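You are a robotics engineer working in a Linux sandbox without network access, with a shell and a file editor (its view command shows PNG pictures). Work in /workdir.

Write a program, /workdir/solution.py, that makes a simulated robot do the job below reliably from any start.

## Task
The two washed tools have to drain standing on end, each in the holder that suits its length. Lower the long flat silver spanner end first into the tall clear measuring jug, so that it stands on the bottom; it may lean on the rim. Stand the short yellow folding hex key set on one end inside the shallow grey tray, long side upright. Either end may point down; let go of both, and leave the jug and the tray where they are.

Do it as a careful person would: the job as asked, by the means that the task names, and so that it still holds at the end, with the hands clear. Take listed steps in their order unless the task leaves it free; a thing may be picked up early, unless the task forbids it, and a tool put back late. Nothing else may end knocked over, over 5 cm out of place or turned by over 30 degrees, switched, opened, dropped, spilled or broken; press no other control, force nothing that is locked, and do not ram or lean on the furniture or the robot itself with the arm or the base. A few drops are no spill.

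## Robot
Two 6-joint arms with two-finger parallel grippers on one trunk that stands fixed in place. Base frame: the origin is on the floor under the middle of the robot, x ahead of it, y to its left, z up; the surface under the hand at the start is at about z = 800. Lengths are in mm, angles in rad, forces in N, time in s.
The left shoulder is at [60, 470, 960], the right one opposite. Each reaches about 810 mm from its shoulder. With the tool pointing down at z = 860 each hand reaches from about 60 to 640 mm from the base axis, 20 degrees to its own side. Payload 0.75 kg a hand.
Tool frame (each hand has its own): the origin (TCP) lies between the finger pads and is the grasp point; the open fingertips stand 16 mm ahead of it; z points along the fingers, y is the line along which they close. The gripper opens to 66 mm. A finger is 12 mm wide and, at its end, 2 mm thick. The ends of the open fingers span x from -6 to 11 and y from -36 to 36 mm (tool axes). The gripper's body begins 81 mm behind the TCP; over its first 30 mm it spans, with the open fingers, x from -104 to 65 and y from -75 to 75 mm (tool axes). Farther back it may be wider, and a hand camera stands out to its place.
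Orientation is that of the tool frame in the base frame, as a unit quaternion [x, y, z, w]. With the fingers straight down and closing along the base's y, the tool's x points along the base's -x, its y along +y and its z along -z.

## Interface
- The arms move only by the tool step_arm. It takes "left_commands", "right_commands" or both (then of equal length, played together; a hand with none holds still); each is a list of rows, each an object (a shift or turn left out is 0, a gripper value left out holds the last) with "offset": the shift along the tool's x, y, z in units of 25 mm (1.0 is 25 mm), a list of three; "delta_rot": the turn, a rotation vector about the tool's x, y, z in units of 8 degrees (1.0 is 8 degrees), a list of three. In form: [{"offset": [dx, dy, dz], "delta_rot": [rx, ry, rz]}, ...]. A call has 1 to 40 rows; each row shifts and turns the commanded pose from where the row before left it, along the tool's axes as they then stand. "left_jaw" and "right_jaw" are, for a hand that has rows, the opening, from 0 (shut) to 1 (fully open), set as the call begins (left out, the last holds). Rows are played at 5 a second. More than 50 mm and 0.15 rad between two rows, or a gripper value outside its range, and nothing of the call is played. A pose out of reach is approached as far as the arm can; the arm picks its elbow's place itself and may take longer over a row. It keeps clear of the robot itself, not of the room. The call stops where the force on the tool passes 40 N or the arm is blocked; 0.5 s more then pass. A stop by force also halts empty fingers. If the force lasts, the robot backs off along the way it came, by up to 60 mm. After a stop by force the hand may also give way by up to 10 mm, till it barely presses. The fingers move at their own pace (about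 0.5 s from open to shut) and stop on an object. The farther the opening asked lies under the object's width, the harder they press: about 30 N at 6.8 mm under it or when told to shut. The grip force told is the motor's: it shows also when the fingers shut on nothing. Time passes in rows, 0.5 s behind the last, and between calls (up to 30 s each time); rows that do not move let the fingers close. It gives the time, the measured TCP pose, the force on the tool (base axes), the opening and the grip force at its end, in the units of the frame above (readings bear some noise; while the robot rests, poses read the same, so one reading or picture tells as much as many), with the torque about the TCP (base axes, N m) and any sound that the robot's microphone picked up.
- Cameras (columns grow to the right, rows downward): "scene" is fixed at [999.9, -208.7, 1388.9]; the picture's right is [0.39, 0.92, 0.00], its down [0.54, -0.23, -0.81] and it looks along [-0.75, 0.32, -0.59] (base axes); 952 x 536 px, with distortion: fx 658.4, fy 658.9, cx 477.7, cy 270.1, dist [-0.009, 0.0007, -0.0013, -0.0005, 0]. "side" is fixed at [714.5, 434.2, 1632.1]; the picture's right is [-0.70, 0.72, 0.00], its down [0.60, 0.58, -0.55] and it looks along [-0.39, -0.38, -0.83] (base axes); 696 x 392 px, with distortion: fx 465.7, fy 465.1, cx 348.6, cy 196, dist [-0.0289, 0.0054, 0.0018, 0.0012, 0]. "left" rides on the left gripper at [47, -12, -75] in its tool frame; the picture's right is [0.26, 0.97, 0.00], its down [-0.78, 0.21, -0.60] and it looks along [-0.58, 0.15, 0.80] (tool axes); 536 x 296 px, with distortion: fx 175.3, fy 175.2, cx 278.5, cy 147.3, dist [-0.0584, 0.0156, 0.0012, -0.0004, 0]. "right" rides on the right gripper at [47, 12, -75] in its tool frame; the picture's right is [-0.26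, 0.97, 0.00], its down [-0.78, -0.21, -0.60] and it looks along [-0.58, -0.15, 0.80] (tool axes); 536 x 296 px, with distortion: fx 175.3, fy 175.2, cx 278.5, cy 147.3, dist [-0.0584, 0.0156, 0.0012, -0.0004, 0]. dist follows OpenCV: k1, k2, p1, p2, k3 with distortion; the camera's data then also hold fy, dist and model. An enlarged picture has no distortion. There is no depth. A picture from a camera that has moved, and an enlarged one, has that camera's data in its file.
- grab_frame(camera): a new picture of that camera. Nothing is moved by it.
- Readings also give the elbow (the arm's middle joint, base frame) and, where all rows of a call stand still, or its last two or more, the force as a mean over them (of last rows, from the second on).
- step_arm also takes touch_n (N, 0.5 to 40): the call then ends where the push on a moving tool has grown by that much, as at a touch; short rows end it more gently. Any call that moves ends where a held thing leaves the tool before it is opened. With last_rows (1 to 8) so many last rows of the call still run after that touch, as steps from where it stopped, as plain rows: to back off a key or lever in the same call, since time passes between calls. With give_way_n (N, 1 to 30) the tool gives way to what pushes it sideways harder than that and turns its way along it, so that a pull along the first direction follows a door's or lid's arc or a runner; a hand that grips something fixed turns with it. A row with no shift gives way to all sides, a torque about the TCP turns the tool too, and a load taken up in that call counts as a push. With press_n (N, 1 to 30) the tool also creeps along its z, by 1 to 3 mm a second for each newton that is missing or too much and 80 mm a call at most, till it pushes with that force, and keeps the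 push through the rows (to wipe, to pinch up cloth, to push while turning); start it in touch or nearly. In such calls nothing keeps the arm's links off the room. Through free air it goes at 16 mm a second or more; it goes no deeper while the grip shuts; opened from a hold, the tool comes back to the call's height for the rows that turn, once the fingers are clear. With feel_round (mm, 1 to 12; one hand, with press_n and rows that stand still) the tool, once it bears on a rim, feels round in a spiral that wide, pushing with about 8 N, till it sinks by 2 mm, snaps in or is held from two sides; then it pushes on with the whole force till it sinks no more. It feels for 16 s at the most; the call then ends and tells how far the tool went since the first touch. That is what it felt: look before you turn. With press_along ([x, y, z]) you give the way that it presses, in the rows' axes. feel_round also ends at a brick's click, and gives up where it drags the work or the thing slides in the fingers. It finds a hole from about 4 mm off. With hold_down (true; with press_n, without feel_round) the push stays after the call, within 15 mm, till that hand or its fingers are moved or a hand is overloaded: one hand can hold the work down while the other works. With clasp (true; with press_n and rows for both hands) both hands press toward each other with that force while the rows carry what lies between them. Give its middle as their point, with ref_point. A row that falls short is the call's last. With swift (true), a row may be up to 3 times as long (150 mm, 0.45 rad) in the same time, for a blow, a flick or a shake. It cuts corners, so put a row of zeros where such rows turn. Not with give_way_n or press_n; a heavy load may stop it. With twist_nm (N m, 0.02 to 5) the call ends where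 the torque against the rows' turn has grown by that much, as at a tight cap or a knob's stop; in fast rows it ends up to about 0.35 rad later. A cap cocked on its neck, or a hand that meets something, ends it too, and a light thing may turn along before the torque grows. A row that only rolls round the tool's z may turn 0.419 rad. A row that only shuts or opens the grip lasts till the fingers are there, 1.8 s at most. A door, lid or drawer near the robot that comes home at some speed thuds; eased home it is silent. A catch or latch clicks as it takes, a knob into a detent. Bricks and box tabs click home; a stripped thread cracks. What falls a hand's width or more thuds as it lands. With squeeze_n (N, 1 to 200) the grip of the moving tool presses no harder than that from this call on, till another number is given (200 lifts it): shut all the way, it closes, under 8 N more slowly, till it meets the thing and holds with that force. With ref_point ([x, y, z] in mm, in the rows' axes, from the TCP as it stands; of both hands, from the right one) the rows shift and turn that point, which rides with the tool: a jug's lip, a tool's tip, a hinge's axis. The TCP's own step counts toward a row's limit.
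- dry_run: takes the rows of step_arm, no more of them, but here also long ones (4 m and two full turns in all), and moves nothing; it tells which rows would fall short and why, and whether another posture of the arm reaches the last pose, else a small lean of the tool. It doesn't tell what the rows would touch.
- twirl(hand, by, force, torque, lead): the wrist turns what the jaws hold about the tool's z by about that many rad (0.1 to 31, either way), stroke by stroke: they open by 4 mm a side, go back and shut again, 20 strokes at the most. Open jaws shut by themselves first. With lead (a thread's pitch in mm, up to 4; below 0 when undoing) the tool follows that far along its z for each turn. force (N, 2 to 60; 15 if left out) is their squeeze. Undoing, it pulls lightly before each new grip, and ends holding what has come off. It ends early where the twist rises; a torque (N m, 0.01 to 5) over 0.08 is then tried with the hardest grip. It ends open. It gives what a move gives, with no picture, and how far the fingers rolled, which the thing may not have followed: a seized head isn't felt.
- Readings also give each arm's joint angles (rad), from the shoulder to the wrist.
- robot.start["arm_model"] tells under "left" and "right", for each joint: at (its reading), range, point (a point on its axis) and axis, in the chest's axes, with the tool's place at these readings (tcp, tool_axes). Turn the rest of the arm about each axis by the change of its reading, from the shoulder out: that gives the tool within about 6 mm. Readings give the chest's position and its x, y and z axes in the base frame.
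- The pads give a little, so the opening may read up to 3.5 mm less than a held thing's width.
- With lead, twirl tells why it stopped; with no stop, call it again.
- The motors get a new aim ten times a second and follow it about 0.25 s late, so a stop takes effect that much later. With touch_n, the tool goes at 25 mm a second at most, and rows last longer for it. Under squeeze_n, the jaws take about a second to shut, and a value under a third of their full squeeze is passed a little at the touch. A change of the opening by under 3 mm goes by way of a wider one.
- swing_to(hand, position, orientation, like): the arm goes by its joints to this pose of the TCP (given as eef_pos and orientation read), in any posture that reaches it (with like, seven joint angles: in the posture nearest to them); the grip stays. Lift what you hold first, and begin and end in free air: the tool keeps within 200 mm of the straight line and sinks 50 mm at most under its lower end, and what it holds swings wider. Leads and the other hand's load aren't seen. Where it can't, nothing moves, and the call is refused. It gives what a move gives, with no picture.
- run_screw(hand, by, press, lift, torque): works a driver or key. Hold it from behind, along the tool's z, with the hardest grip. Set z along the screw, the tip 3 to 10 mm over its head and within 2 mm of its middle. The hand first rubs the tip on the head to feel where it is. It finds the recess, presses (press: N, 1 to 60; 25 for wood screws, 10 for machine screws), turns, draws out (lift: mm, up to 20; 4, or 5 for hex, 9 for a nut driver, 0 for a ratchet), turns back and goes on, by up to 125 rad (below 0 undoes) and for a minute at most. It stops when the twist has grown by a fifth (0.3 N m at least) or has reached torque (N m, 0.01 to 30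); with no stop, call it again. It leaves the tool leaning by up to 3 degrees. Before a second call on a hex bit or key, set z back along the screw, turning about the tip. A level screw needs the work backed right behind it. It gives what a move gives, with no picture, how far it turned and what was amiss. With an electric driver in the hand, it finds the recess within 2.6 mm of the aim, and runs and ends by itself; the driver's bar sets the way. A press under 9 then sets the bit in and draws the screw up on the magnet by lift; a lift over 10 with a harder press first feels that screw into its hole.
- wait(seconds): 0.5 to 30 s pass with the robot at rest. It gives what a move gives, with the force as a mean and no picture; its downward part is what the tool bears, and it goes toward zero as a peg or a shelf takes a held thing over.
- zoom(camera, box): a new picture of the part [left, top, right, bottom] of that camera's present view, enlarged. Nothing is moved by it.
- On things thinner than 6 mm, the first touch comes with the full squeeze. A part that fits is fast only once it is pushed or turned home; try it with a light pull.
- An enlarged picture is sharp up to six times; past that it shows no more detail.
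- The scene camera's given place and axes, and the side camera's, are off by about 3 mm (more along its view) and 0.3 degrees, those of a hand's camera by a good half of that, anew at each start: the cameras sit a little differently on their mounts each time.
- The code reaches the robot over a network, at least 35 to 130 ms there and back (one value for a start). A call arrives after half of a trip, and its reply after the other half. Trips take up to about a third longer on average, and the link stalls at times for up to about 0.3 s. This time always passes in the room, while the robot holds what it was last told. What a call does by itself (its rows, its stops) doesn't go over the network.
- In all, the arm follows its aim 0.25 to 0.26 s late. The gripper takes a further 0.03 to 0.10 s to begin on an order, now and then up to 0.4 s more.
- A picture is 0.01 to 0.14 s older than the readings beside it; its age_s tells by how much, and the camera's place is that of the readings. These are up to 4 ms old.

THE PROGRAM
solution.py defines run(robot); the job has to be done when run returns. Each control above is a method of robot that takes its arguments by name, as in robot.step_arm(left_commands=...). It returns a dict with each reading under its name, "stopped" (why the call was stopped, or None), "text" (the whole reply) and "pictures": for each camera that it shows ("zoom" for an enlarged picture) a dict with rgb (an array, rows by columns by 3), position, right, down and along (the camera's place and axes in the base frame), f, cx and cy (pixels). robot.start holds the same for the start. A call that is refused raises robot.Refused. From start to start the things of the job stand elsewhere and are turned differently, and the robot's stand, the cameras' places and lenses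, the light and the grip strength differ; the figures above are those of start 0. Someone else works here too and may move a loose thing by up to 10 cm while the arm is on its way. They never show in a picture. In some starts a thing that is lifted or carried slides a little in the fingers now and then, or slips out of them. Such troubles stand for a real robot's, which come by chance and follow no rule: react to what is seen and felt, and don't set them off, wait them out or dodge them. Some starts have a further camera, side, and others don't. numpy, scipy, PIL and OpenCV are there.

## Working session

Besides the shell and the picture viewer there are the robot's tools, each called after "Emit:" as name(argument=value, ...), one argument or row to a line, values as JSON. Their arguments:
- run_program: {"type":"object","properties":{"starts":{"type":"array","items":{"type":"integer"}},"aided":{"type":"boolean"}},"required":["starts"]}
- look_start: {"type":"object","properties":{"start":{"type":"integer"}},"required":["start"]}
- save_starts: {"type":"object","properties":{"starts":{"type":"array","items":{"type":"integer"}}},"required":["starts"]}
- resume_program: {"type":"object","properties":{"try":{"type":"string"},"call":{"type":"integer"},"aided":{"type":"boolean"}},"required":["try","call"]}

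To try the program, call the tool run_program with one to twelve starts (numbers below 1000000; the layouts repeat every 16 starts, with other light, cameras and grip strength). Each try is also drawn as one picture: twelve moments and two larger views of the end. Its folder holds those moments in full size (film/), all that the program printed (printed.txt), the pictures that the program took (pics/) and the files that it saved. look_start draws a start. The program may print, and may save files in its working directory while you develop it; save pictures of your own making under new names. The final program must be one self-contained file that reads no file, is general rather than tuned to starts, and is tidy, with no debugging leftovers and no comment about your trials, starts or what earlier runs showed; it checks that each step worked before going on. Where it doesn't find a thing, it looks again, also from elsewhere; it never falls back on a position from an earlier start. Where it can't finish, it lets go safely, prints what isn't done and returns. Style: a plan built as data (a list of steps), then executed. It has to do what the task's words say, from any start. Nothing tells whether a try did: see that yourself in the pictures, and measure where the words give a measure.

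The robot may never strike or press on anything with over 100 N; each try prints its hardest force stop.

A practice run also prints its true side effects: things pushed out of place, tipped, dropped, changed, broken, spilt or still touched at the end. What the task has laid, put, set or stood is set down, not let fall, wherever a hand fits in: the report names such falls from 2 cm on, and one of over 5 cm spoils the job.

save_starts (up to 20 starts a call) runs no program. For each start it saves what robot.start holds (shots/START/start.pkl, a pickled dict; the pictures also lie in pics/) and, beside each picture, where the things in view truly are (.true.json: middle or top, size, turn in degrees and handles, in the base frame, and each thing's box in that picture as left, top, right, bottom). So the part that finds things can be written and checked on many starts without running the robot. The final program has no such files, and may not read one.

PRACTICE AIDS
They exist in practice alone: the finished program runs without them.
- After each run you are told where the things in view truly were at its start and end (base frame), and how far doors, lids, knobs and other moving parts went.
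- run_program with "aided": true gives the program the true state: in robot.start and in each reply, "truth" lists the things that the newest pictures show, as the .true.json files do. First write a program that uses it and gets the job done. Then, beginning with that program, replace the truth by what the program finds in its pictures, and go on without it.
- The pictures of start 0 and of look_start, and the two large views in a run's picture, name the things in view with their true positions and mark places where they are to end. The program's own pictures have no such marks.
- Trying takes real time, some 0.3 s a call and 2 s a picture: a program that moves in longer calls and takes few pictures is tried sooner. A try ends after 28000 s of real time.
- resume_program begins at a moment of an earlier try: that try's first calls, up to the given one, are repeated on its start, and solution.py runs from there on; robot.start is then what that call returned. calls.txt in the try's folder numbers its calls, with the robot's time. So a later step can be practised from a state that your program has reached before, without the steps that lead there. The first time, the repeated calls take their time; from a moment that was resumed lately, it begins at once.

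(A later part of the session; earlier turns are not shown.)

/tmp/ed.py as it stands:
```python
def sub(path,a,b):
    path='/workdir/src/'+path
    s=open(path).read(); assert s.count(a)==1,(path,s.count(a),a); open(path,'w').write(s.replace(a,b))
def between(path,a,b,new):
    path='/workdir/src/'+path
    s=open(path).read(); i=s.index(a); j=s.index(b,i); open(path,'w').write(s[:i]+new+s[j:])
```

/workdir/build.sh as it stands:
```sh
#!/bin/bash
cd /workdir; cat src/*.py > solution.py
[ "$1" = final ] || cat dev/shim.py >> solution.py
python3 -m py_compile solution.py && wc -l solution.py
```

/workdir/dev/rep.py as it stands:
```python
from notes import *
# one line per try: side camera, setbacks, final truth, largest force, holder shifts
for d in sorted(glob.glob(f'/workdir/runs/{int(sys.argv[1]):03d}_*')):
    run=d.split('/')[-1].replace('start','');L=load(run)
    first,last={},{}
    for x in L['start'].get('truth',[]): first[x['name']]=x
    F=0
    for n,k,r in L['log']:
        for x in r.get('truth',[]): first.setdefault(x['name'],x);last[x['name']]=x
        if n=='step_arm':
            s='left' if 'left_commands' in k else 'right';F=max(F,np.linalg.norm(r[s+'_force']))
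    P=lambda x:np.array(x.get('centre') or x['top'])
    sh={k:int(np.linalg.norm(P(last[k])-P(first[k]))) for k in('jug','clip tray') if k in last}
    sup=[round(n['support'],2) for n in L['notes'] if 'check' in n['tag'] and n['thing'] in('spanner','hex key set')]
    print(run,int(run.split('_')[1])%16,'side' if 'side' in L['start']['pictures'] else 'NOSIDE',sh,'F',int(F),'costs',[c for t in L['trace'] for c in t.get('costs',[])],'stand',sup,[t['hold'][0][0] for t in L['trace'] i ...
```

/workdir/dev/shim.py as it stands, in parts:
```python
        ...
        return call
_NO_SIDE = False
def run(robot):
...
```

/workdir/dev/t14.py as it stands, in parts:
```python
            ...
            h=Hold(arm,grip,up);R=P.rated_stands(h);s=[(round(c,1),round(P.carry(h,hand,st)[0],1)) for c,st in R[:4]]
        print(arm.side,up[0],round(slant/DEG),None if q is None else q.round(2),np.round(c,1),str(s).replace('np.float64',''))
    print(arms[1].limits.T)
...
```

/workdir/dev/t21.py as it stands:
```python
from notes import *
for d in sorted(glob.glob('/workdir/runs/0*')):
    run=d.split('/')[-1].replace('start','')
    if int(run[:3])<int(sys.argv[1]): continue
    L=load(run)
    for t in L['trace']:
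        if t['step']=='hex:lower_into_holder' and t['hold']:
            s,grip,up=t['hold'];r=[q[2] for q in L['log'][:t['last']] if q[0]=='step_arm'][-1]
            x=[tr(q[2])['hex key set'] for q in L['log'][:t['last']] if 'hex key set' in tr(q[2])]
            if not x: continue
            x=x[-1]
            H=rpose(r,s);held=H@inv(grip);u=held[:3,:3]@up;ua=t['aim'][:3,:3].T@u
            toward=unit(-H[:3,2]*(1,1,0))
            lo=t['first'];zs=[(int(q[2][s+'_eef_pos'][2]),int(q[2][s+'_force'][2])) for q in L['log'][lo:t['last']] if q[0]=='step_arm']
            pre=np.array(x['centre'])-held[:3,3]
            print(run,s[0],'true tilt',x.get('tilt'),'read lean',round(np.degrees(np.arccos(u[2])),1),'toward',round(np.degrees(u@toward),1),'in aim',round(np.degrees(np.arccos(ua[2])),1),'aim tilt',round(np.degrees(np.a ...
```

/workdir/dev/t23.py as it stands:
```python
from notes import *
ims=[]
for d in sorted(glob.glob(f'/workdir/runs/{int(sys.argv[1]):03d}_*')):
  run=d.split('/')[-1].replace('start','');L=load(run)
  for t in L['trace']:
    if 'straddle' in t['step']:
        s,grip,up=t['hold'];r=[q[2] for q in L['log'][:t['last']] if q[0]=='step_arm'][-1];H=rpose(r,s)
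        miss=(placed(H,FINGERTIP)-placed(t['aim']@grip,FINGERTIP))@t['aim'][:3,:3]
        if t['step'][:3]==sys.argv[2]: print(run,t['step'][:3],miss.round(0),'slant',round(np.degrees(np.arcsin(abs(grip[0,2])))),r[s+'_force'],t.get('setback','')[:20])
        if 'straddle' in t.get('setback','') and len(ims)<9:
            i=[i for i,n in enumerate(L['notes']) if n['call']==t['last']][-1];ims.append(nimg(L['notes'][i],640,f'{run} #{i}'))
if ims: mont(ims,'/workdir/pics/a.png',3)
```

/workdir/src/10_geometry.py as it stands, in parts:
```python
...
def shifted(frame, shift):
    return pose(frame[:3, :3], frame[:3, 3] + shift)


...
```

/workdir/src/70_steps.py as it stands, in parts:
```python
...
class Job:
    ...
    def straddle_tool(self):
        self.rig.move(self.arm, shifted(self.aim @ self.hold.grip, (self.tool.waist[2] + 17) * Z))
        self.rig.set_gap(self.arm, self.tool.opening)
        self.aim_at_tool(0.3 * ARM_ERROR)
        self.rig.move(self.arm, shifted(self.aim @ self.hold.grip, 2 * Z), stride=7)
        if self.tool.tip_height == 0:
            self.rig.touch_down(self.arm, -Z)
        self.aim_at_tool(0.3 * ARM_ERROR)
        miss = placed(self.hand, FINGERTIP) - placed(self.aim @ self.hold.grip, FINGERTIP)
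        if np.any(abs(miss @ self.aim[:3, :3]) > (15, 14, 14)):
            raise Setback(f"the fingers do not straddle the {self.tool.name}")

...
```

View /workdir/pics/a.png

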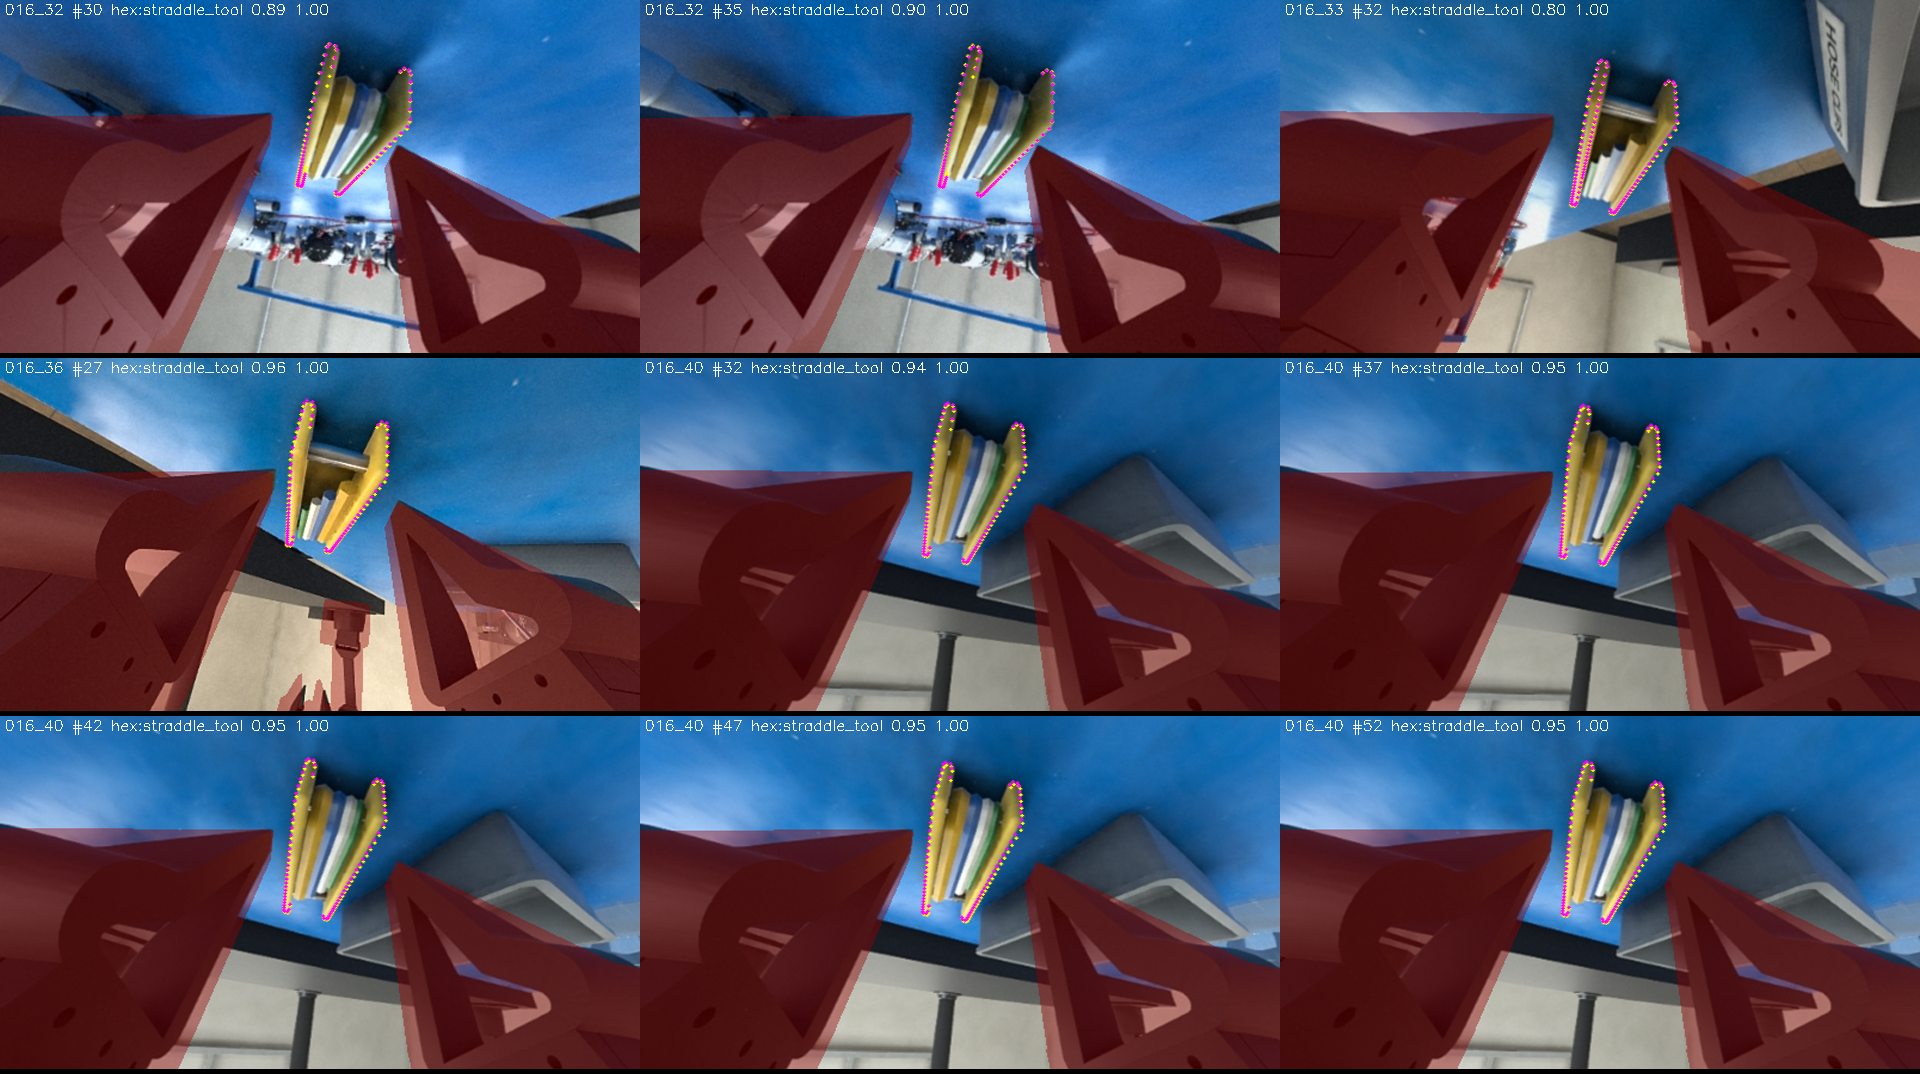

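```bash
cd /workdir/dev; python3 t23.py 16 spa; python3 rep.py 16 | sed 's/np.float64//g'; python3 t21.py 16 | cut -c1-200; python3 ev.py 16_40 174 222
```

```text
016_26 spa [1. 0. 2.] slant 25 [14.3, 6.8, 6.1] 
016_31 spa [ 5. -4.  2.] slant 25 [0.5, 1.6, 9.1] 
016_32 spa [1. 4. 4.] slant 33 [-9.9, -11.8, 9.4] 
016_33 spa [4. 2. 1.] slant 25 [-2.0, -0.5, 9.2] 
016_36 spa [7. 3. 2.] slant 25 [-0.7, -1.7, 13.2] 
016_37 spa [-1.  0.  2.] slant 33 [-7.6, 18.6, 9.0] 
016_38 spa [ 3.  5. -0.] slant 33 [-2.3, 1.6, 11.5] 
016_39 spa [-4. -1. 19.] slant 15 [-5.0, -4.1, 5.1] the spanner seems to
016_39 spa [-0.  2.  3.] slant 15 [-9.5, -7.6, 16.0] 
016_40 spa [ 0. -1. -0.] slant 15 [0.4, -0.6, 8.9] 
016_45 spa [-1. -0.  5.] slant 25 [-3.2, -5.0, 9.8] 
016_26 10 side {'jug': 2, 'clip tray': 0} F 30 costs [2.4, 2.4] stand [(0.99), (0.62), (0.95)] ['r', 'l']
016_31 15 side {'jug': 3, 'clip tray': 0} F 24 costs [2.9, 2.7] stand [(0.95), (0.72)] ['r', 'l']
016_32 0 side {'jug': 2, 'clip tray': 0} F 29 costs [2.5, 2.4, 1.4, 4.4, 7.4] stand [(0.78), (0.92), (0.93)] ['r', 'l']
016_33 1 side {'jug': 1, 'clip tray': 0} F 26 costs [2.7, 1.9, 3.1, 4.9] stand [(0.8), (0.99), (0.85)] ['r', 'l']
016_36 4 side {'jug': 0, 'clip tray': 0} F 25 costs [2.6, 1.7, 1.8] stand [(0.73), (0.78), (0.85)] ['r', 'l']
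016_37 5 side {'jug': 1, 'clip tray': 0} F 27 costs [1.4, 2.1] stand [(0.94), (0.9), (0.76)] ['l', 'l']
016_38 6 side {'jug': 1, 'clip tray': 0} F 28 costs [2.7, 2.2, 2.2] stand [(0.94), (0.96)] ['r', 'l']
016_39 7 side {'jug': 3, 'clip tray': 0} F 20 costs [3.5, 3.3, 9.6] stand [(0.68), (0.81), (0.86), (0.9)] ['r', 'l']
016_40 8 side {'jug': 1, 'clip tray': 3} F 24 costs [3.2, 3.9, 2.9, 5.9, 8.9, 11.9, 14.9, 17.9, 20.9, 20.9, 20.9, 20.9, 22.0, 22.0, 22.0, 22.0] stand [(0.74), (0.0), (0.96), (0.96)] ['r', 'l']
016_45 13 side {'jug': 5, 'clip tray': 0} F 25 costs [3.2, 2.3] stand [(0.74), (0.68), (0.86), (0.73)] ['r', 'l']
016_26 l true tilt 92 read lean 0.6 toward 0.2 in aim 0.5 aim tilt 0.4 true-read [6. 1. 8.] [(932, 4), (906, 4), (891, 4), (875, 4), (875, 7)] 
016_31 l true tilt 90 read lean 1.6 toward -0.2 in aim 1.9 aim tilt 0.3 true-read [ 0. -1.  1.] [(932, 4), (909, 4), (894, 4), (887, 9), (886, 7)] 
016_32 l true tilt 90 read lean 2.7 toward 0.1 in aim 1.8 aim tilt 1.3 true-read [-4. -7. -2.] [(930, 4), (913, 3), (900, 3), (888, 3), (886, 9), (886, 6)] 
016_33 l true tilt 91 read lean 1.2 toward -1.1 in aim 0.9 aim tilt 1.9 true-read [ 3. -3.  7.] [(950, 4), (938, 5), (911, 4), (902, 4), (893, 4), (884, 4), (883, 7)] 
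016_36 l true tilt 90 read lean 1.7 toward 1.0 in aim 0.7 aim tilt 1.0 true-read [-5. -1. -6.] [(938, 3), (914, 4), (899, 3), (891, 9), (891, 7)] 
016_37 l true tilt 90 read lean 1.6 toward 0.2 in aim 1.9 aim tilt 1.8 true-read [14. -2.  7.] [(944, 4), (916, 3), (906, 4), (896, 4), (886, 5), (881, 10), (881, 8)] 
016_38 l true tilt 89 read lean 1.0 toward 0.4 in aim 1.3 aim tilt 2.0 true-read [-2. 10. -4.] [(934, 5), (917, 2), (903, 3), (891, 5), (889, 8), (888, 8)] 
016_39 l true tilt 90 read lean 1.0 toward 1.0 in aim 1.4 aim tilt 0.6 true-read [-5. -1. -4.] [(931, 4), (909, 4), (893, 4), (884, 6), (884, 8)] 
016_40 l true tilt 89 read lean 2.9 toward 1.4 in aim 0.6 aim tilt 2.4 true-read [-10.  -2. -10.] [(933, 2), (914, 3), (901, 4), (897, 9), (897, 7)] 
016_45 l true tilt 91 read lean 1.4 toward -1.2 in aim 1.6 aim tilt 1.8 true-read [ 7.  0. 16.] [(922, 1), (900, 2), (886, 3), (873, 2), (864, 10), (864, 8)] 
== hex:lay_down  left 
== hex:back_off  left 
175 t338 l 1r [409 266 847] F[-4  2  2] g66.0 
176 t340 l 9r [428 276 910] F[-1 -2 -9] g66.0 
177 t341 l 1r [428 276 911] F[ 0  0 -8] g66.0 
== hex:survey  left 
178 t347 l 24r [  56  220 1087] F[  0 -12   7] g66.0 
   181 #63 sc hex  0.99/1.00 d[1 0 0] r0
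   182 #64 sc tray 0.93/1.00 d[1 0 0] r0
== hex:choose_hold [22.0, 22.0, 22.0, 22.0] left 
185 t362 l 16r [ 378  252 1050] F[-14   9  -8] g66.0 
187 t368 l 16r [  58  216 1085] F[  1 -12   7] g66.0 
188 t372 l 16r [ 376  141 1052] F[-16  15 -11] g66.0 
190 t378 l 16r [  62  217 1086] F[  2 -12   6] g66.0 
== hex:reach_for_tool  left 
191 t384 l 24r [304 239 881] F[ 1 -1  7] g66.0 
   192 #65 le hex  0.91/1.00 d[-4  3  3] r2
== hex:straddle_tool  left 
193 t385 l 3r [342 260 869] F[-9  8  3] g66.0 
194 t386 l 1r [344 260 869] F[-7  4  2] g60.0 
   195 #66 le hex  0.91/1.00 d[2 1 1] r0
196 t388 l 6r [348 255 833] F[-1 -1  8] g59.8 
   197 true clip[381 147 804 -89   0]
   197 #67 le hex  0.82/0.99 d[ 3  0 -1] r1
== hex:grip_tool  left 
198 t390 l 1r [348 256 832] F[-1  0 10] g36.0 
== hex:lift_tool  left 
199 t392 l 7r [345 260 874] F[ -1  -1 -12] g35.9 
   199 true hex [ 376  265  856 -162    1]
   200 #68 le hex  0.94/0.85 d[ 2 -1  0] r3
== hex:carry_to_holder  left 
201 t400 l 31r [381 168 972] F[2 2 4] g35.9 
   201 true hex [372 147 931  29  90]
   202 #69 le hex  0.89/0.85 d[ 0 -1  0] r1
   202 #70 le tray 0.96/0.26 d[19 -7 -1] r3
== hex:hover_over_holder  left 
203 t401 l 2r [389 165 948] F[-7  5  2] g35.9 
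   203 true hex [381 145 907 -79  88]
   204 #71 le hex  0.89/0.85 d[0 0 0] r0
   204 #72 le tray 1.00/0.20 d[0 1 1] r0
   205 #73 sc tray 0.92/0.80 d[ 0 -3  0] r1
== hex:lower_into_holder  left 
206 t403 l 2r [391 163 933] F[-11   6   2] g35.9 
   206 true hex [383 143 892 -89  88]
   207 #74 le hex  0.90/0.85 d[0 0 0] r0
   207 #75 le tray 1.00/0.18 d[0 2 1] r0
208 t404 l 2r [394 161 915] F[-4  4  4] g35.9 
   208 true hex [ 386  142  874 -104   88]
   209 true hex [ 386  141  874 -107   88]
   209 #76 le hex  0.90/0.83 d[1 0 0] r0
   209 #77 le tray 1.00/0.22 d[-1  3 11] r1
210 t406 l 5r press [396 160 901] F[-3  2  4] g35.9 
   210 true hex [ 387  141  860 -108   88]
211 t408 l 5r press [398 159 897] F[-4  2  9] g35.9 
   211 true hex [ 389  139  857 -104   89]
212 t410 l 5r press [398 159 897] F[-5  2  8] g35.9 
   212 true hex [ 389  139  857 -110   89]
   213 #78 le hex  0.87/0.86 d[-1  0  0] r0
   213 #79 le tray 1.00/0.32 d[-3  1  0] r0
== hex:let_go  left 
214 t411 l 1r [397 159 895] F[-2  1  5] g66.0 
   214 true hex [389 140 856 -74  90]
215 t413 l 9r [395 213 935] F[13 -3 -7] g66.0 
216 t414 l 1r [394 213 935] F[12 -4 -8] g66.0 
== hex:check_standing  left 
217 t423 l 39r [  56  221 1083] F[ 2 -4 -7] g66.0 
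   220 #80 sc tray 0.94/0.98 d[ 1 -3  0] r1
   220 #81 sc hex  0.96/1.00 d[-7 10  0] r2
```

```bash
cd /workdir; python3 - <<'E'
import sys; sys.path.insert(0,'/tmp')
from ed import *
sub('70_steps.py','shifted(self.aim @ self.hold.grip, 2 * Z), stride=7)','shifted(self.aim @ self.hold.grip, 2 * Z), within=7, stride=7)')
E
sed -i 's/^_NO_SIDE = False/_NO_SIDE = True/' dev/shim.py; ./build.sh; sed -i "s/round(n\['support'\],2)/round(float(n['support']),2)/" dev/rep.py
```

```text
1447 solution.py
```

Emit:
run_program(
  starts=[50,53,55,56,58,61,62,63],
  aided=true,
)

```text
start 50: the program ran to its end; ended at 128 s after 76 calls; force stops 0; side effects: none; picture: runs/017_start50/film.png
truly, at the start (base frame, mm): spanner middle [362.0, -323.0, 805.0], turned -140.0 degrees; jug top [362.0, -59.0, 804.0], turned -19.0 degrees; hex key set middle [303.0, 308.0, 814.0], turned 84.0 degrees; clip tray top [307.0, 165.0, 804.0], turned -102.0 degrees; measuring jug middle [376.0, -64.0, 872.0], turned -19.0 degrees; hose clips tray middle [307.0, 165.0, 822.0], turned -102.0 degrees; loose bypass pump outlet elbow middle [503.0, 271.0, 851.0], turned to 0.0 degrees (shut 0.0, open -90.0); bypass pump middle [565.0, 355.0, 847.0], turned -90.0 degrees; test front clamp lever middle [545.0, 0.0, 851.0], turned to 42.0 degrees (shut 0.0, open 42.0); loose bypass pump inlet elbow middle [627.0, 271.0, 851.0], turned to 0.0 degrees (shut 0.0, open -90.0); test front clamp arm middle [587.0, 0.0, 845.0], turned to 80.0 degrees (shut 0.0, open 80.0); loose bypass pump connector middle [673.0, 308.0, 807.0], turned -86.0 degrees; pressure switch pump middle [564.0, -391.0, 847.0], turned -90.0 degrees; red pump lead middle [639.0, 432.0, 806.0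]; black pump lead middle [642.0, 438.0, 806.0]; black pump lead middle [642.0, -297.0, 806.0]
truly, at the end (base frame, mm): spanner middle [361.0, -39.0, 900.0], turned 97.0 degrees; jug top [362.0, -60.0, 804.0], turned -19.0 degrees; hex key set middle [334.0, 159.0, 856.0], turned 170.0 degrees; clip tray top [307.0, 165.0, 804.0], turned -102.0 degrees; bay five front clamp lever middle [260.0, 762.0, 857.0], turned to -0.0 degrees (shut 0.0, open 42.0); red pump lead middle [327.0, 621.0, 806.0]; black pump lead middle [333.0, 625.0, 806.0]; pressure switch pump middle [342.0, 792.0, 847.0], turned 90.0 degrees; bay five front clamp arm middle [287.0, 762.0, 824.0], turned to 0.0 degrees (shut 0.0, open 80.0); bay five rear clamp lever middle [424.0, 762.0, 857.0], turned to -0.0 degrees (shut 0.0, open 42.0); bay five pump connector middle [440.0, 599.0, 807.0], turned -13.0 degrees; bay five rear clamp arm middle [397.0, 762.0, 824.0], turned to 0.0 degrees (shut 0.0, open 80.0); red switch wire middle [399.0, 792.0, 829.0]; red switch wire middle [393.0, 806.0, 832.0]; bay five pump inlet elbow middle [280.0, 866.0, 851.0], turned to 0.0 degrees (shut 0.0, open -90.0); bay six front clamp lever middle [460.0, 814.0, 857.0], turned to -0.0 degrees (shut 0.0, open 42.0)
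truly, parts that move: loose bypass pump outlet elbow turns from 0 (shut) to -90 (open) degrees: 0 at the start, 0 to 0 on the way, 0 at the end; test front clamp lever turns from 0 (shut) to 42 (open) degrees: 42 at the start, 42 to 42 on the way, 42 at the end; loose bypass pump inlet elbow turns from 0 (shut) to -90 (open) degrees: 0 at the start, 0 to 0 on the way, 0 at the end; test front clamp arm turns from 0 (shut) to 80 (open) degrees: 80 at the start, 80 to 80 on the way, 80 at the end; test rear clamp arm turns from 0 (shut) to 80 (open) degrees: 80 at the start, 80 to 80 on the way, 80 at the end; bay five front clamp lever turns from 0 (shut) to 42 (open) degrees: -0 at the start, -0 to -0 on the way, -0 at the end; bay five front clamp arm turns from 0 (shut) to 80 (open) degrees: 0 at the start, 0 to 0 on the way, 0 at the end; bay five rear clamp lever turns from 0 (shut) to 42 (open) degrees: -0 at the start, -0 to -0 on the way, -0 at the end
Done: stand the spanner in the jug.
Done: stand the hex key set in the tray.

start 53: the program ran to its end; ended at 370 s after 175 calls; force stops 0; side effects: none; picture: runs/017_start53/film.png
truly, at the start (base frame, mm): spanner middle [338.0, -180.0, 805.0], turned 107.0 degrees; jug top [490.0, 160.0, 804.0], turned 61.0 degrees; hex key set middle [398.0, 349.0, 814.0], turned -95.0 degrees; clip tray top [331.0, 197.0, 804.0], turned 179.0 degrees; measuring jug middle [497.0, 173.0, 872.0], turned 61.0 degrees; hose clips tray middle [331.0, 197.0, 822.0], turned 179.0 degrees; loose bypass pump outlet elbow middle [553.0, 371.0, 851.0], turned to 0.0 degrees (shut 0.0, open -90.0); test front clamp lever middle [595.0, 100.0, 851.0], turned to 42.0 degrees (shut 0.0, open 42.0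); test front clamp arm middle [637.0, 100.0, 845.0], turned to 80.0 degrees (shut 0.0, open 80.0); bypass pump middle [615.0, 455.0, 847.0], turned -90.0 degrees; pressure switch pump middle [614.0, -291.0, 847.0], turned -90.0 degrees; loose bypass pump inlet elbow middle [677.0, 371.0, 851.0], turned to 0.0 degrees (shut 0.0, open -90.0); loose switch pump outlet elbow middle [553.0, -364.0, 851.0], turned to 0.0 degrees (shut 0.0, open -90.0); black pump lead middle [692.0, -197.0, 806.0]; red pump lead middle [689.0, -203.0, 806.0]; long brass hose barb middle [546.0, -393.0, 851.0], turned 90.0 degrees
truly, at the end (base frame, mm): spanner middle [510.0, 158.0, 900.0], turned -19.0 degrees; jug top [489.0, 160.0, 804.0], turned 61.0 degrees; hex key set middle [361.0, 429.0, 814.0], turned -139.0 degrees; clip tray top [331.0, 197.0, 804.0], turned 179.0 degrees; hose clips tray middle [331.0, 197.0, 822.0], turned 179.0 degrees
truly, parts that move: loose bypass pump outlet elbow turns from 0 (shut) to -90 (open) degrees: 0 at the start, 0 to 0 on the way, 0 at the end; test front clamp lever turns from 0 (shut) to 42 (open) degrees: 42 at the start, 42 to 42 on the way, 42 at the end; test front clamp arm turns from 0 (shut) to 80 (open) degrees: 80 at the start, 80 to 80 on the way, 80 at the end; loose bypass pump inlet elbow turns from 0 (shut) to -90 (open) degrees: 0 at the start, 0 to 0 on the way, 0 at the end; loose switch pump outlet elbow turns from 0 (shut) to -90 (open) degrees: 0 at the start, 0 to 0 on the way, 0 at the end; loose switch pump inlet elbow turns from 0 (shut) to -90 (open) degrees: 0 at the start, 0 to 0 on the way, 0 at the end; test rear clamp arm turns from 0 (shut) to 80 (open) degrees: 80 at the start, 80 to 80 on the way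, 80 at the end; test rear clamp lever turns from 0 (shut) to 42 (open) degrees: 42 at the start, 42 to 42 on the way, 42 at the end
call 9 spanner, reach for tool: the spanner seems to have been moved
call 24 spanner, choose hold: no arm has room to take the spanner straight to the jug
call 100 hex key set, carry to holder: stopped in row 8 (left hand): the held thing left the tool; the commanded pose is now the measured one
call 110 hex key set, reach for tool: the hand's camera does not show the hex key set
call 120 hex key set, reach for tool: the hand's camera does not show the hex key set
call 130 hex key set, reach for tool: the hand's camera does not show the hex key set
call 140 hex key set, reach for tool: the hand's camera does not show the hex key set
call 150 hex key set, reach for tool: the hand's camera does not show the hex key set
call 160 hex key set, reach for tool: the hand's camera does not show the hex key set
call 170 hex key set, reach for tool: the hex key set seems to have been moved
Done: stand the spanner in the jug.
NOT done: stand the hex key set in the tray.

start 55: the program ran to its end; ended at 189 s after 109 calls; force stops 0; side effects: none; picture: runs/017_start55/film.png
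truly, at the start (base frame, mm): spanner middle [326.0, -226.0, 805.0], turned 35.0 degrees; jug top [478.0, -19.0, 804.0], turned 156.0 degrees; hex key set middle [433.0, 368.0, 814.0], turned 165.0 degrees; clip tray top [525.0, 170.0, 804.0], turned 71.0 degrees; measuring jug middle [465.0, -13.0, 872.0], turned 156.0 degrees; loose bypass pump outlet elbow middle [553.0, 321.0, 851.0], turned to 0.0 degrees (shut 0.0, open -90.0); hose clips tray middle [525.0, 170.0, 822.0], turned 71.0 degrees; test front clamp lever middle [595.0, 50.0, 851.0], turned to 42.0 degrees (shut 0.0, open 42.0); test front clamp arm middle [637.0, 50.0, 845.0], turned to 80.0 degrees (shut 0.0, open 80.0); bypass pump middle [615.0, 405.0, 847.0], turned -90.0 degrees; loose bypass pump inlet elbow middle [677.0, 321.0, 851.0], turned to 0.0 degrees (shut 0.0, open -90.0); pressure switch pump middle [614.0, -341.0, 847.0], turned -90.0 degrees; loose switch pump outlet elbow middle [553.0, -414.0, 851.0], turned to 0.0 degrees (shut 0.0, open -90.0); black pump lead middle [692.0, -247.0, 806.0]; red pump lead middle [689.0, -253.0, 806.0]
truly, at the end (base frame, mm): spanner middle [478.0, 5.0, 899.0], turned -100.0 degrees; jug top [478.0, -16.0, 804.0], turned 160.0 degrees; hex key set middle [526.0, 164.0, 856.0], turned -77.0 degrees; clip tray top [525.0, 170.0, 804.0], turned 71.0 degrees
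truly, parts that move: loose bypass pump outlet elbow turns from 0 (shut) to -90 (open) degrees: 0 at the start, 0 to 0 on the way, 0 at the end; test front clamp lever turns from 0 (shut) to 42 (open) degrees: 42 at the start, 42 to 42 on the way, 42 at the end; test front clamp arm turns from 0 (shut) to 80 (open) degrees: 80 at the start, 80 to 80 on the way, 80 at the end; loose bypass pump inlet elbow turns from 0 (shut) to -90 (open) degrees: 0 at the start, 0 to 0 on the way, 0 at the end; loose switch pump outlet elbow turns from 0 (shut) to -90 (open) degrees: 0 at the start, 0 to 0 on the way, 0 at the end; loose switch pump inlet elbow turns from 0 (shut) to -90 (open) degrees: 0 at the start, 0 to 0 on the way, 0 at the end; test rear clamp arm turns from 0 (shut) to 80 (open) degrees: 80 at the start, 80 to 80 on the way, 80 at the end; test rear clamp lever turns from 0 (shut) to 42 (open) degrees: 42 at the start, 42 to 42 on the way, 42 at the end
call 63 hex key set, carry to holder: there is no room to stand the hex key set in the tray with this grip
Done: stand the spanner in the jug.
Done: stand the hex key set in the tray.

start 56: the program ran to its end; ended at 155 s after 94 calls; force stops 0; side effects: none; picture: runs/017_start56/film.png
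truly, at the start (base frame, mm): spanner middle [403.0, -245.0, 805.0], turned 125.0 degrees; jug top [456.0, -7.0, 804.0], turned -11.0 degrees; hex key set middle [377.0, 261.0, 814.0], turned -164.0 degrees; clip tray top [380.0, 150.0, 804.0], turned -90.0 degrees; loose bypass pump outlet elbow middle [503.0, 321.0, 851.0], turned to 0.0 degrees (shut 0.0, open -90.0); hose clips tray middle [380.0, 150.0, 822.0], turned -90.0 degrees; measuring jug middle [470.0, -10.0, 872.0], turned -11.0 degrees; bypass pump middle [565.0, 405.0, 847.0], turned -90.0 degrees; loose bypass pump inlet elbow middle [627.0, 321.0, 851.0], turned to 0.0 degrees (shut 0.0, open -90.0); test front clamp lever middle [545.0, 50.0, 851.0], turned to 42.0 degrees (shut 0.0, open 42.0); test front clamp arm middle [587.0, 50.0, 845.0], turned to 80.0 degrees (shut 0.0, open 80.0); loose bypass pump connector middle [673.0, 358.0, 807.0], turned -86.0 degrees; red pump lead middle [639.0, 482.0, 806.0]; black pump lead middle [642.0, 488.0, 806.0]; pressure switch pump middle [564.0, -341.0, 847.0], turned -90.0 degrees; test rear clamp arm middle [733.0, 50.0, 845.0], turned to 80.0 degrees (shut 0.0, open 80.0)
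truly, at the end (base frame, mm): spanner middle [462.0, 11.0, 900.0], turned 74.0 degrees; jug top [455.0, -9.0, 804.0], turned -11.0 degrees; hex key set middle [379.0, 149.0, 856.0], turned 108.0 degrees; clip tray top [380.0, 150.0, 804.0], turned -90.0 degrees; hose clips tray middle [380.0, 150.0, 822.0], turned -90.0 degrees
truly, parts that move: loose bypass pump outlet elbow turns from 0 (shut) to -90 (open) degrees: 0 at the start, 0 to 0 on the way, 0 at the end; loose bypass pump inlet elbow turns from 0 (shut) to -90 (open) degrees: 0 at the start, 0 to 0 on the way, 0 at the end; test front clamp lever turns from 0 (shut) to 42 (open) degrees: 42 at the start, 42 to 42 on the way, 42 at the end; test front clamp arm turns from 0 (shut) to 80 (open) degrees: 80 at the start, 80 to 80 on the way, 80 at the end; test rear clamp arm turns from 0 (shut) to 80 (open) degrees: 80 at the start, 80 to 80 on the way, 80 at the end; loose switch pump outlet elbow turns from 0 (shut) to -90 (open) degrees: 0 at the start, 0 to 0 on the way, 0 at the end; loose switch pump inlet elbow turns from 0 (shut) to -90 (open) degrees: 0 at the start, 0 to 0 on the way, 0 at the end; test rear clamp lever turns from 0 (shut) to 42 (open) degrees: 42 at the start, 42 to 42 on the way, 42 at the end
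Done: stand the spanner in the jug.
Done: stand the hex key set in the tray.

start 58: the program ran to its end; ended at 89 s after 61 calls; force stops 0; side effects: none; picture: runs/017_start58/film.png
truly, at the start (base frame, mm): spanner middle [392.0, -195.0, 805.0], turned -10.0 degrees; jug top [561.0, -51.0, 804.0], turned 77.0 degrees; hex key set middle [464.0, 355.0, 814.0], turned 6.0 degrees; clip tray top [589.0, 161.0, 804.0], turned 126.0 degrees; loose bypass pump outlet elbow middle [603.0, 321.0, 851.0], turned to 0.0 degrees (shut 0.0, open -90.0); hose clips tray middle [589.0, 161.0, 822.0], turned 126.0 degrees; measuring jug middle [564.0, -37.0, 872.0], turned 77.0 degrees; test front clamp lever middle [645.0, 50.0, 851.0], turned to 42.0 degrees (shut 0.0, open 42.0); bypass pump middle [665.0, 405.0, 847.0], turned -90.0 degrees; loose bypass pump inlet elbow middle [727.0, 321.0, 851.0], turned to 0.0 degrees (shut 0.0, open -90.0); test front clamp arm middle [687.0, 50.0, 845.0], turned to 80.0 degrees (shut 0.0, open 80.0)
truly, at the end (base frame, mm): spanner middle [457.0, -270.0, 805.0], turned -8.0 degrees; hex key set middle [464.0, 355.0, 814.0], turned 6.0 degrees; clip tray top [589.0, 161.0, 804.0], turned 126.0 degrees; measuring jug middle [564.0, -37.0, 872.0], turned 77.0 degrees; pressure switch pump middle [664.0, -341.0, 847.0], turned -90.0 degrees; loose switch pump outlet elbow middle [603.0, -414.0, 851.0], turned to 0.0 degrees (shut 0.0, open -90.0); long brass hose barb middle [596.0, -443.0, 851.0], turned 90.0 degrees; red pump lead middle [739.0, -253.0, 806.0]; black pump lead middle [742.0, -247.0, 806.0]; test front clamp lever middle [645.0, 50.0, 851.0], turned to 42.0 degrees (shut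 0.0, open 42.0); loose switch pump inlet elbow middle [727.0, -414.0, 851.0], turned to 0.0 degrees (shut 0.0, open -90.0); test front clamp arm middle [687.0, 50.0, 845.0], turned to 80.0 degrees (shut 0.0, open 80.0); long brass hose barb middle [734.0, -443.0, 851.0], turned 90.0 degrees; loose switch pump connector middle [773.0, -377.0, 807.0], turned -86.0 degrees; green suction coupling middle [845.0, -182.0, 811.0], turned 4.0 degrees; hose clips tray middle [589.0, 161.0, 822.0], turned 126.0 degrees
truly, parts that move: loose bypass pump outlet elbow turns from 0 (shut) to -90 (open) degrees: 0 at the start, 0 to 0 on the way, 0 at the end; test front clamp lever turns from 0 (shut) to 42 (open) degrees: 42 at the start, 42 to 42 on the way, 42 at the end; loose bypass pump inlet elbow turns from 0 (shut) to -90 (open) degrees: 0 at the start, 0 to 0 on the way, 0 at the end; test front clamp arm turns from 0 (shut) to 80 (open) degrees: 80 at the start, 80 to 80 on the way, 80 at the end; loose switch pump outlet elbow turns from 0 (shut) to -90 (open) degrees: 0 at the start, 0 to 0 on the way, 0 at the end; loose switch pump inlet elbow turns from 0 (shut) to -90 (open) degrees: 0 at the start, 0 to 0 on the way, 0 at the end
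call 9 spanner, reach for tool: the spanner seems to have been moved
call 13 spanner, survey: there is no route for the right arm
call 17 spanner, survey: there is no route for the right arm
call 21 spanner, survey: there is no route for the right arm
call 25 spanner, survey: there is no route for the right arm
call 29 spanner, survey: there is no route for the right arm
call 33 spanner, survey: there is no route for the right arm
call 37 spanner, survey: there is no route for the right arm
call 41 spanner, clear away: there is no route for the right arm
call 45 spanner, clear away: there is no route for the right arm
call 49 spanner, clear away: there is no route for the right arm
call 50 hex key set, survey: there is no route for the right arm
call 51 hex key set, survey: there is no route for the right arm
call 52 hex key set, survey: there is no route for the right arm
call 53 hex key set, survey: there is no route for the right arm
call 54 hex key set, survey: there is no route for the right arm
call 55 hex key set, survey: there is no route for the right arm
call 56 hex key set, survey: there is no route for the right arm
call 57 hex key set, survey: there is no route for the right arm
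call 58 hex key set, clear away: there is no route for the right arm
call 59 hex key set, clear away: there is no route for the right arm
call 60 hex key set, clear away: there is no route for the right arm
NOT done: stand the spanner in the jug.
NOT done: stand the hex key set in the tray.

start 61: the program ran to its end; ended at 118 s after 73 calls; force stops 0; side effects: none; picture: runs/017_start61/film.png
truly, at the start (base frame, mm): spanner middle [354.0, -133.0, 805.0], turned -110.0 degrees; jug top [510.0, -13.0, 804.0], turned 4.0 degrees; hex key set middle [480.0, 209.0, 814.0], turned -168.0 degrees; clip tray top [334.0, 123.0, 804.0], turned 179.0 degrees; hose clips tray middle [334.0, 123.0, 822.0], turned 179.0 degrees; measuring jug middle [525.0, -12.0, 872.0], turned 4.0 degrees; test front clamp lever middle [595.0, 50.0, 851.0], turned to 42.0 degrees (shut 0.0, open 42.0); loose bypass pump outlet elbow middle [553.0, 321.0, 851.0], turned to 0.0 degrees (shut 0.0, open -90.0); test front clamp arm middle [637.0, 50.0, 845.0], turned to 80.0 degrees (shut 0.0, open 80.0); pressure switch pump middle [614.0, -341.0, 847.0], turned -90.0 degrees; loose switch pump outlet elbow middle [553.0, -414.0, 851.0], turned to 0.0 degrees (shut 0.0, open -90.0); long brass hose barb middle [546.0, -443.0, 851.0], turned 90.0 degrees; red pump lead middle [689.0, -253.0, 806.0]; black pump lead middle [692.0, -247.0, 806.0]; bypass pump middle [615.0, 405.0, 847.0], turned -90.0 degrees; loose bypass pump inlet elbow middle [677.0, 321.0, 851.0], turned to 0.0 degrees (shut 0.0, open -90.0)
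truly, at the end (base frame, mm): spanner middle [524.0, 2.0, 900.0], turned 41.0 degrees; jug top [509.0, -14.0, 804.0], turned 4.0 degrees; hex key set middle [334.0, 119.0, 856.0], turned -71.0 degrees; clip tray top [334.0, 123.0, 804.0], turned 179.0 degrees; hose clips tray middle [334.0, 123.0, 822.0], turned 179.0 degrees
truly, parts that move: test front clamp lever turns from 0 (shut) to 42 (open) degrees: 42 at the start, 42 to 42 on the way, 42 at the end; loose bypass pump outlet elbow turns from 0 (shut) to -90 (open) degrees: 0 at the start, 0 to 0 on the way, 0 at the end; test front clamp arm turns from 0 (shut) to 80 (open) degrees: 80 at the start, 80 to 80 on the way, 80 at the end; loose switch pump outlet elbow turns from 0 (shut) to -90 (open) degrees: 0 at the start, 0 to 0 on the way, 0 at the end; loose bypass pump inlet elbow turns from 0 (shut) to -90 (open) degrees: 0 at the start, 0 to 0 on the way, 0 at the end; loose switch pump inlet elbow turns from 0 (shut) to -90 (open) degrees: 0 at the start, 0 to 0 on the way, 0 at the end; test rear clamp arm turns from 0 (shut) to 80 (open) degrees: 80 at the start, 80 to 80 on the way, 80 at the end; test rear clamp lever turns from 0 (shut) to 42 (open) degrees: 42 at the start, 42 to 42 on the way, 42 at the end
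Done: stand the spanner in the jug.
Done: stand the hex key set in the tray.

start 62: the program ran to its end; ended at 123 s after 75 calls; force stops 0; side effects: none; picture: runs/017_start62/film.png
truly, at the start (base frame, mm): spanner middle [318.0, -200.0, 805.0], turned -126.0 degrees; hex key set middle [492.0, 299.0, 814.0], turned 179.0 degrees; clip tray top [381.0, 144.0, 804.0], turned 96.0 degrees; hose clips tray middle [381.0, 144.0, 822.0], turned 96.0 degrees; measuring jug middle [533.0, -42.0, 872.0], turned 13.0 degrees; loose bypass pump outlet elbow middle [553.0, 321.0, 851.0], turned to 0.0 degrees (shut 0.0, open -90.0); test front clamp lever middle [595.0, 50.0, 851.0], turned to 42.0 degrees (shut 0.0, open 42.0); test front clamp arm middle [637.0, 50.0, 845.0], turned to 80.0 degrees (shut 0.0, open 80.0); loose bypass pump inlet elbow middle [677.0, 321.0, 851.0], turned to 0.0 degrees (shut 0.0, open -90.0); bypass pump middle [615.0, 405.0, 847.0], turned -90.0 degrees; pressure switch pump middle [614.0, -341.0, 847.0], turned -90.0 degrees; loose switch pump outlet elbow middle [553.0, -414.0, 851.0], turned to 0.0 degrees (shut 0.0, open -90.0); black pump lead middle [692.0, -247.0, 806.0]; red pump lead middle [689.0, -253.0, 806.0]; loose bypass pump connector middle [723.0, 358.0, 807.0], turned -86.0 degrees
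truly, at the end (base frame, mm): spanner middle [526.0, -28.0, 900.0], turned 79.0 degrees; jug top [518.0, -48.0, 804.0], turned 13.0 degrees; hex key set middle [383.0, 143.0, 856.0], turned -20.0 degrees; clip tray top [381.0, 144.0, 804.0], turned 96.0 degrees; hose clips tray middle [381.0, 144.0, 822.0], turned 96.0 degrees
truly, parts that move: loose bypass pump outlet elbow turns from 0 (shut) to -90 (open) degrees: 0 at the start, 0 to 0 on the way, -0 at the end; test front clamp lever turns from 0 (shut) to 42 (open) degrees: 42 at the start, 42 to 42 on the way, 42 at the end; test front clamp arm turns from 0 (shut) to 80 (open) degrees: 80 at the start, 80 to 80 on the way, 80 at the end; loose bypass pump inlet elbow turns from 0 (shut) to -90 (open) degrees: 0 at the start, 0 to 0 on the way, 0 at the end; loose switch pump outlet elbow turns from 0 (shut) to -90 (open) degrees: 0 at the start, 0 to 0 on the way, 0 at the end; loose switch pump inlet elbow turns from 0 (shut) to -90 (open) degrees: 0 at the start, 0 to 0 on the way, 0 at the end; test rear clamp arm turns from 0 (shut) to 80 (open) degrees: 80 at the start, 80 to 80 on the way, 80 at the end; test rear clamp lever turns from 0 (shut) to 42 (open) degrees: 42 at the start, 42 to 42 on the way, 42 at the end
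Done: stand the spanner in the jug.
Done: stand the hex key set in the tray.

start 63: the program ran to its end; ended at 146 s after 82 calls; force stops 0; side effects: none; picture: runs/017_start63/film.png
truly, at the start (base frame, mm): spanner middle [300.0, -171.0, 805.0], turned 90.0 degrees; jug top [484.0, 7.0, 804.0], turned 169.0 degrees; hex key set middle [280.0, 283.0, 814.0], turned -107.0 degrees; clip tray top [441.0, 159.0, 804.0], turned 87.0 degrees; measuring jug middle [470.0, 10.0, 872.0], turned 169.0 degrees; hose clips tray middle [441.0, 159.0, 822.0], turned 87.0 degrees; test front clamp lever middle [595.0, 50.0, 851.0], turned to 42.0 degrees (shut 0.0, open 42.0); test front clamp arm middle [637.0, 50.0, 845.0], turned to 80.0 degrees (shut 0.0, open 80.0); loose bypass pump outlet elbow middle [553.0, 321.0, 851.0], turned to 0.0 degrees (shut 0.0, open -90.0); bypass pump middle [615.0, 405.0, 847.0], turned -90.0 degrees; pressure switch pump middle [614.0, -341.0, 847.0], turned -90.0 degrees; loose bypass pump inlet elbow middle [677.0, 321.0, 851.0], turned to 0.0 degrees (shut 0.0, open -90.0); black pump lead middle [692.0, -247.0, 806.0]; red pump lead middle [689.0, -253.0, 806.0]; loose switch pump outlet elbow middle [553.0, -414.0, 851.0], turned to 0.0 degrees (shut 0.0, open -90.0)
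truly, at the end (base frame, mm): spanner middle [512.0, 8.0, 898.0], turned -28.0 degrees; jug top [483.0, 8.0, 804.0], turned 170.0 degrees; hex key set middle [441.0, 154.0, 856.0], turned 91.0 degrees; clip tray top [441.0, 159.0, 804.0], turned 87.0 degrees
truly, parts that move: test front clamp lever turns from 0 (shut) to 42 (open) degrees: 42 at the start, 42 to 42 on the way, 42 at the end; test front clamp arm turns from 0 (shut) to 80 (open) degrees: 80 at the start, 80 to 80 on the way, 80 at the end; loose bypass pump outlet elbow turns from 0 (shut) to -90 (open) degrees: 0 at the start, 0 to 0 on the way, 0 at the end; loose bypass pump inlet elbow turns from 0 (shut) to -90 (open) degrees: 0 at the start, 0 to 0 on the way, 0 at the end; loose switch pump outlet elbow turns from 0 (shut) to -90 (open) degrees: 0 at the start, 0 to 0 on the way, 0 at the end; test rear clamp arm turns from 0 (shut) to 80 (open) degrees: 80 at the start, 80 to 80 on the way, 80 at the end; test rear clamp lever turns from 0 (shut) to 42 (open) degrees: 42 at the start, 42 to 42 on the way, 42 at the end
call 44 hex key set, reach for tool: the hex key set seems to have been moved
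Done: stand the spanner in the jug.
Done: stand the hex key set in the tray.
```

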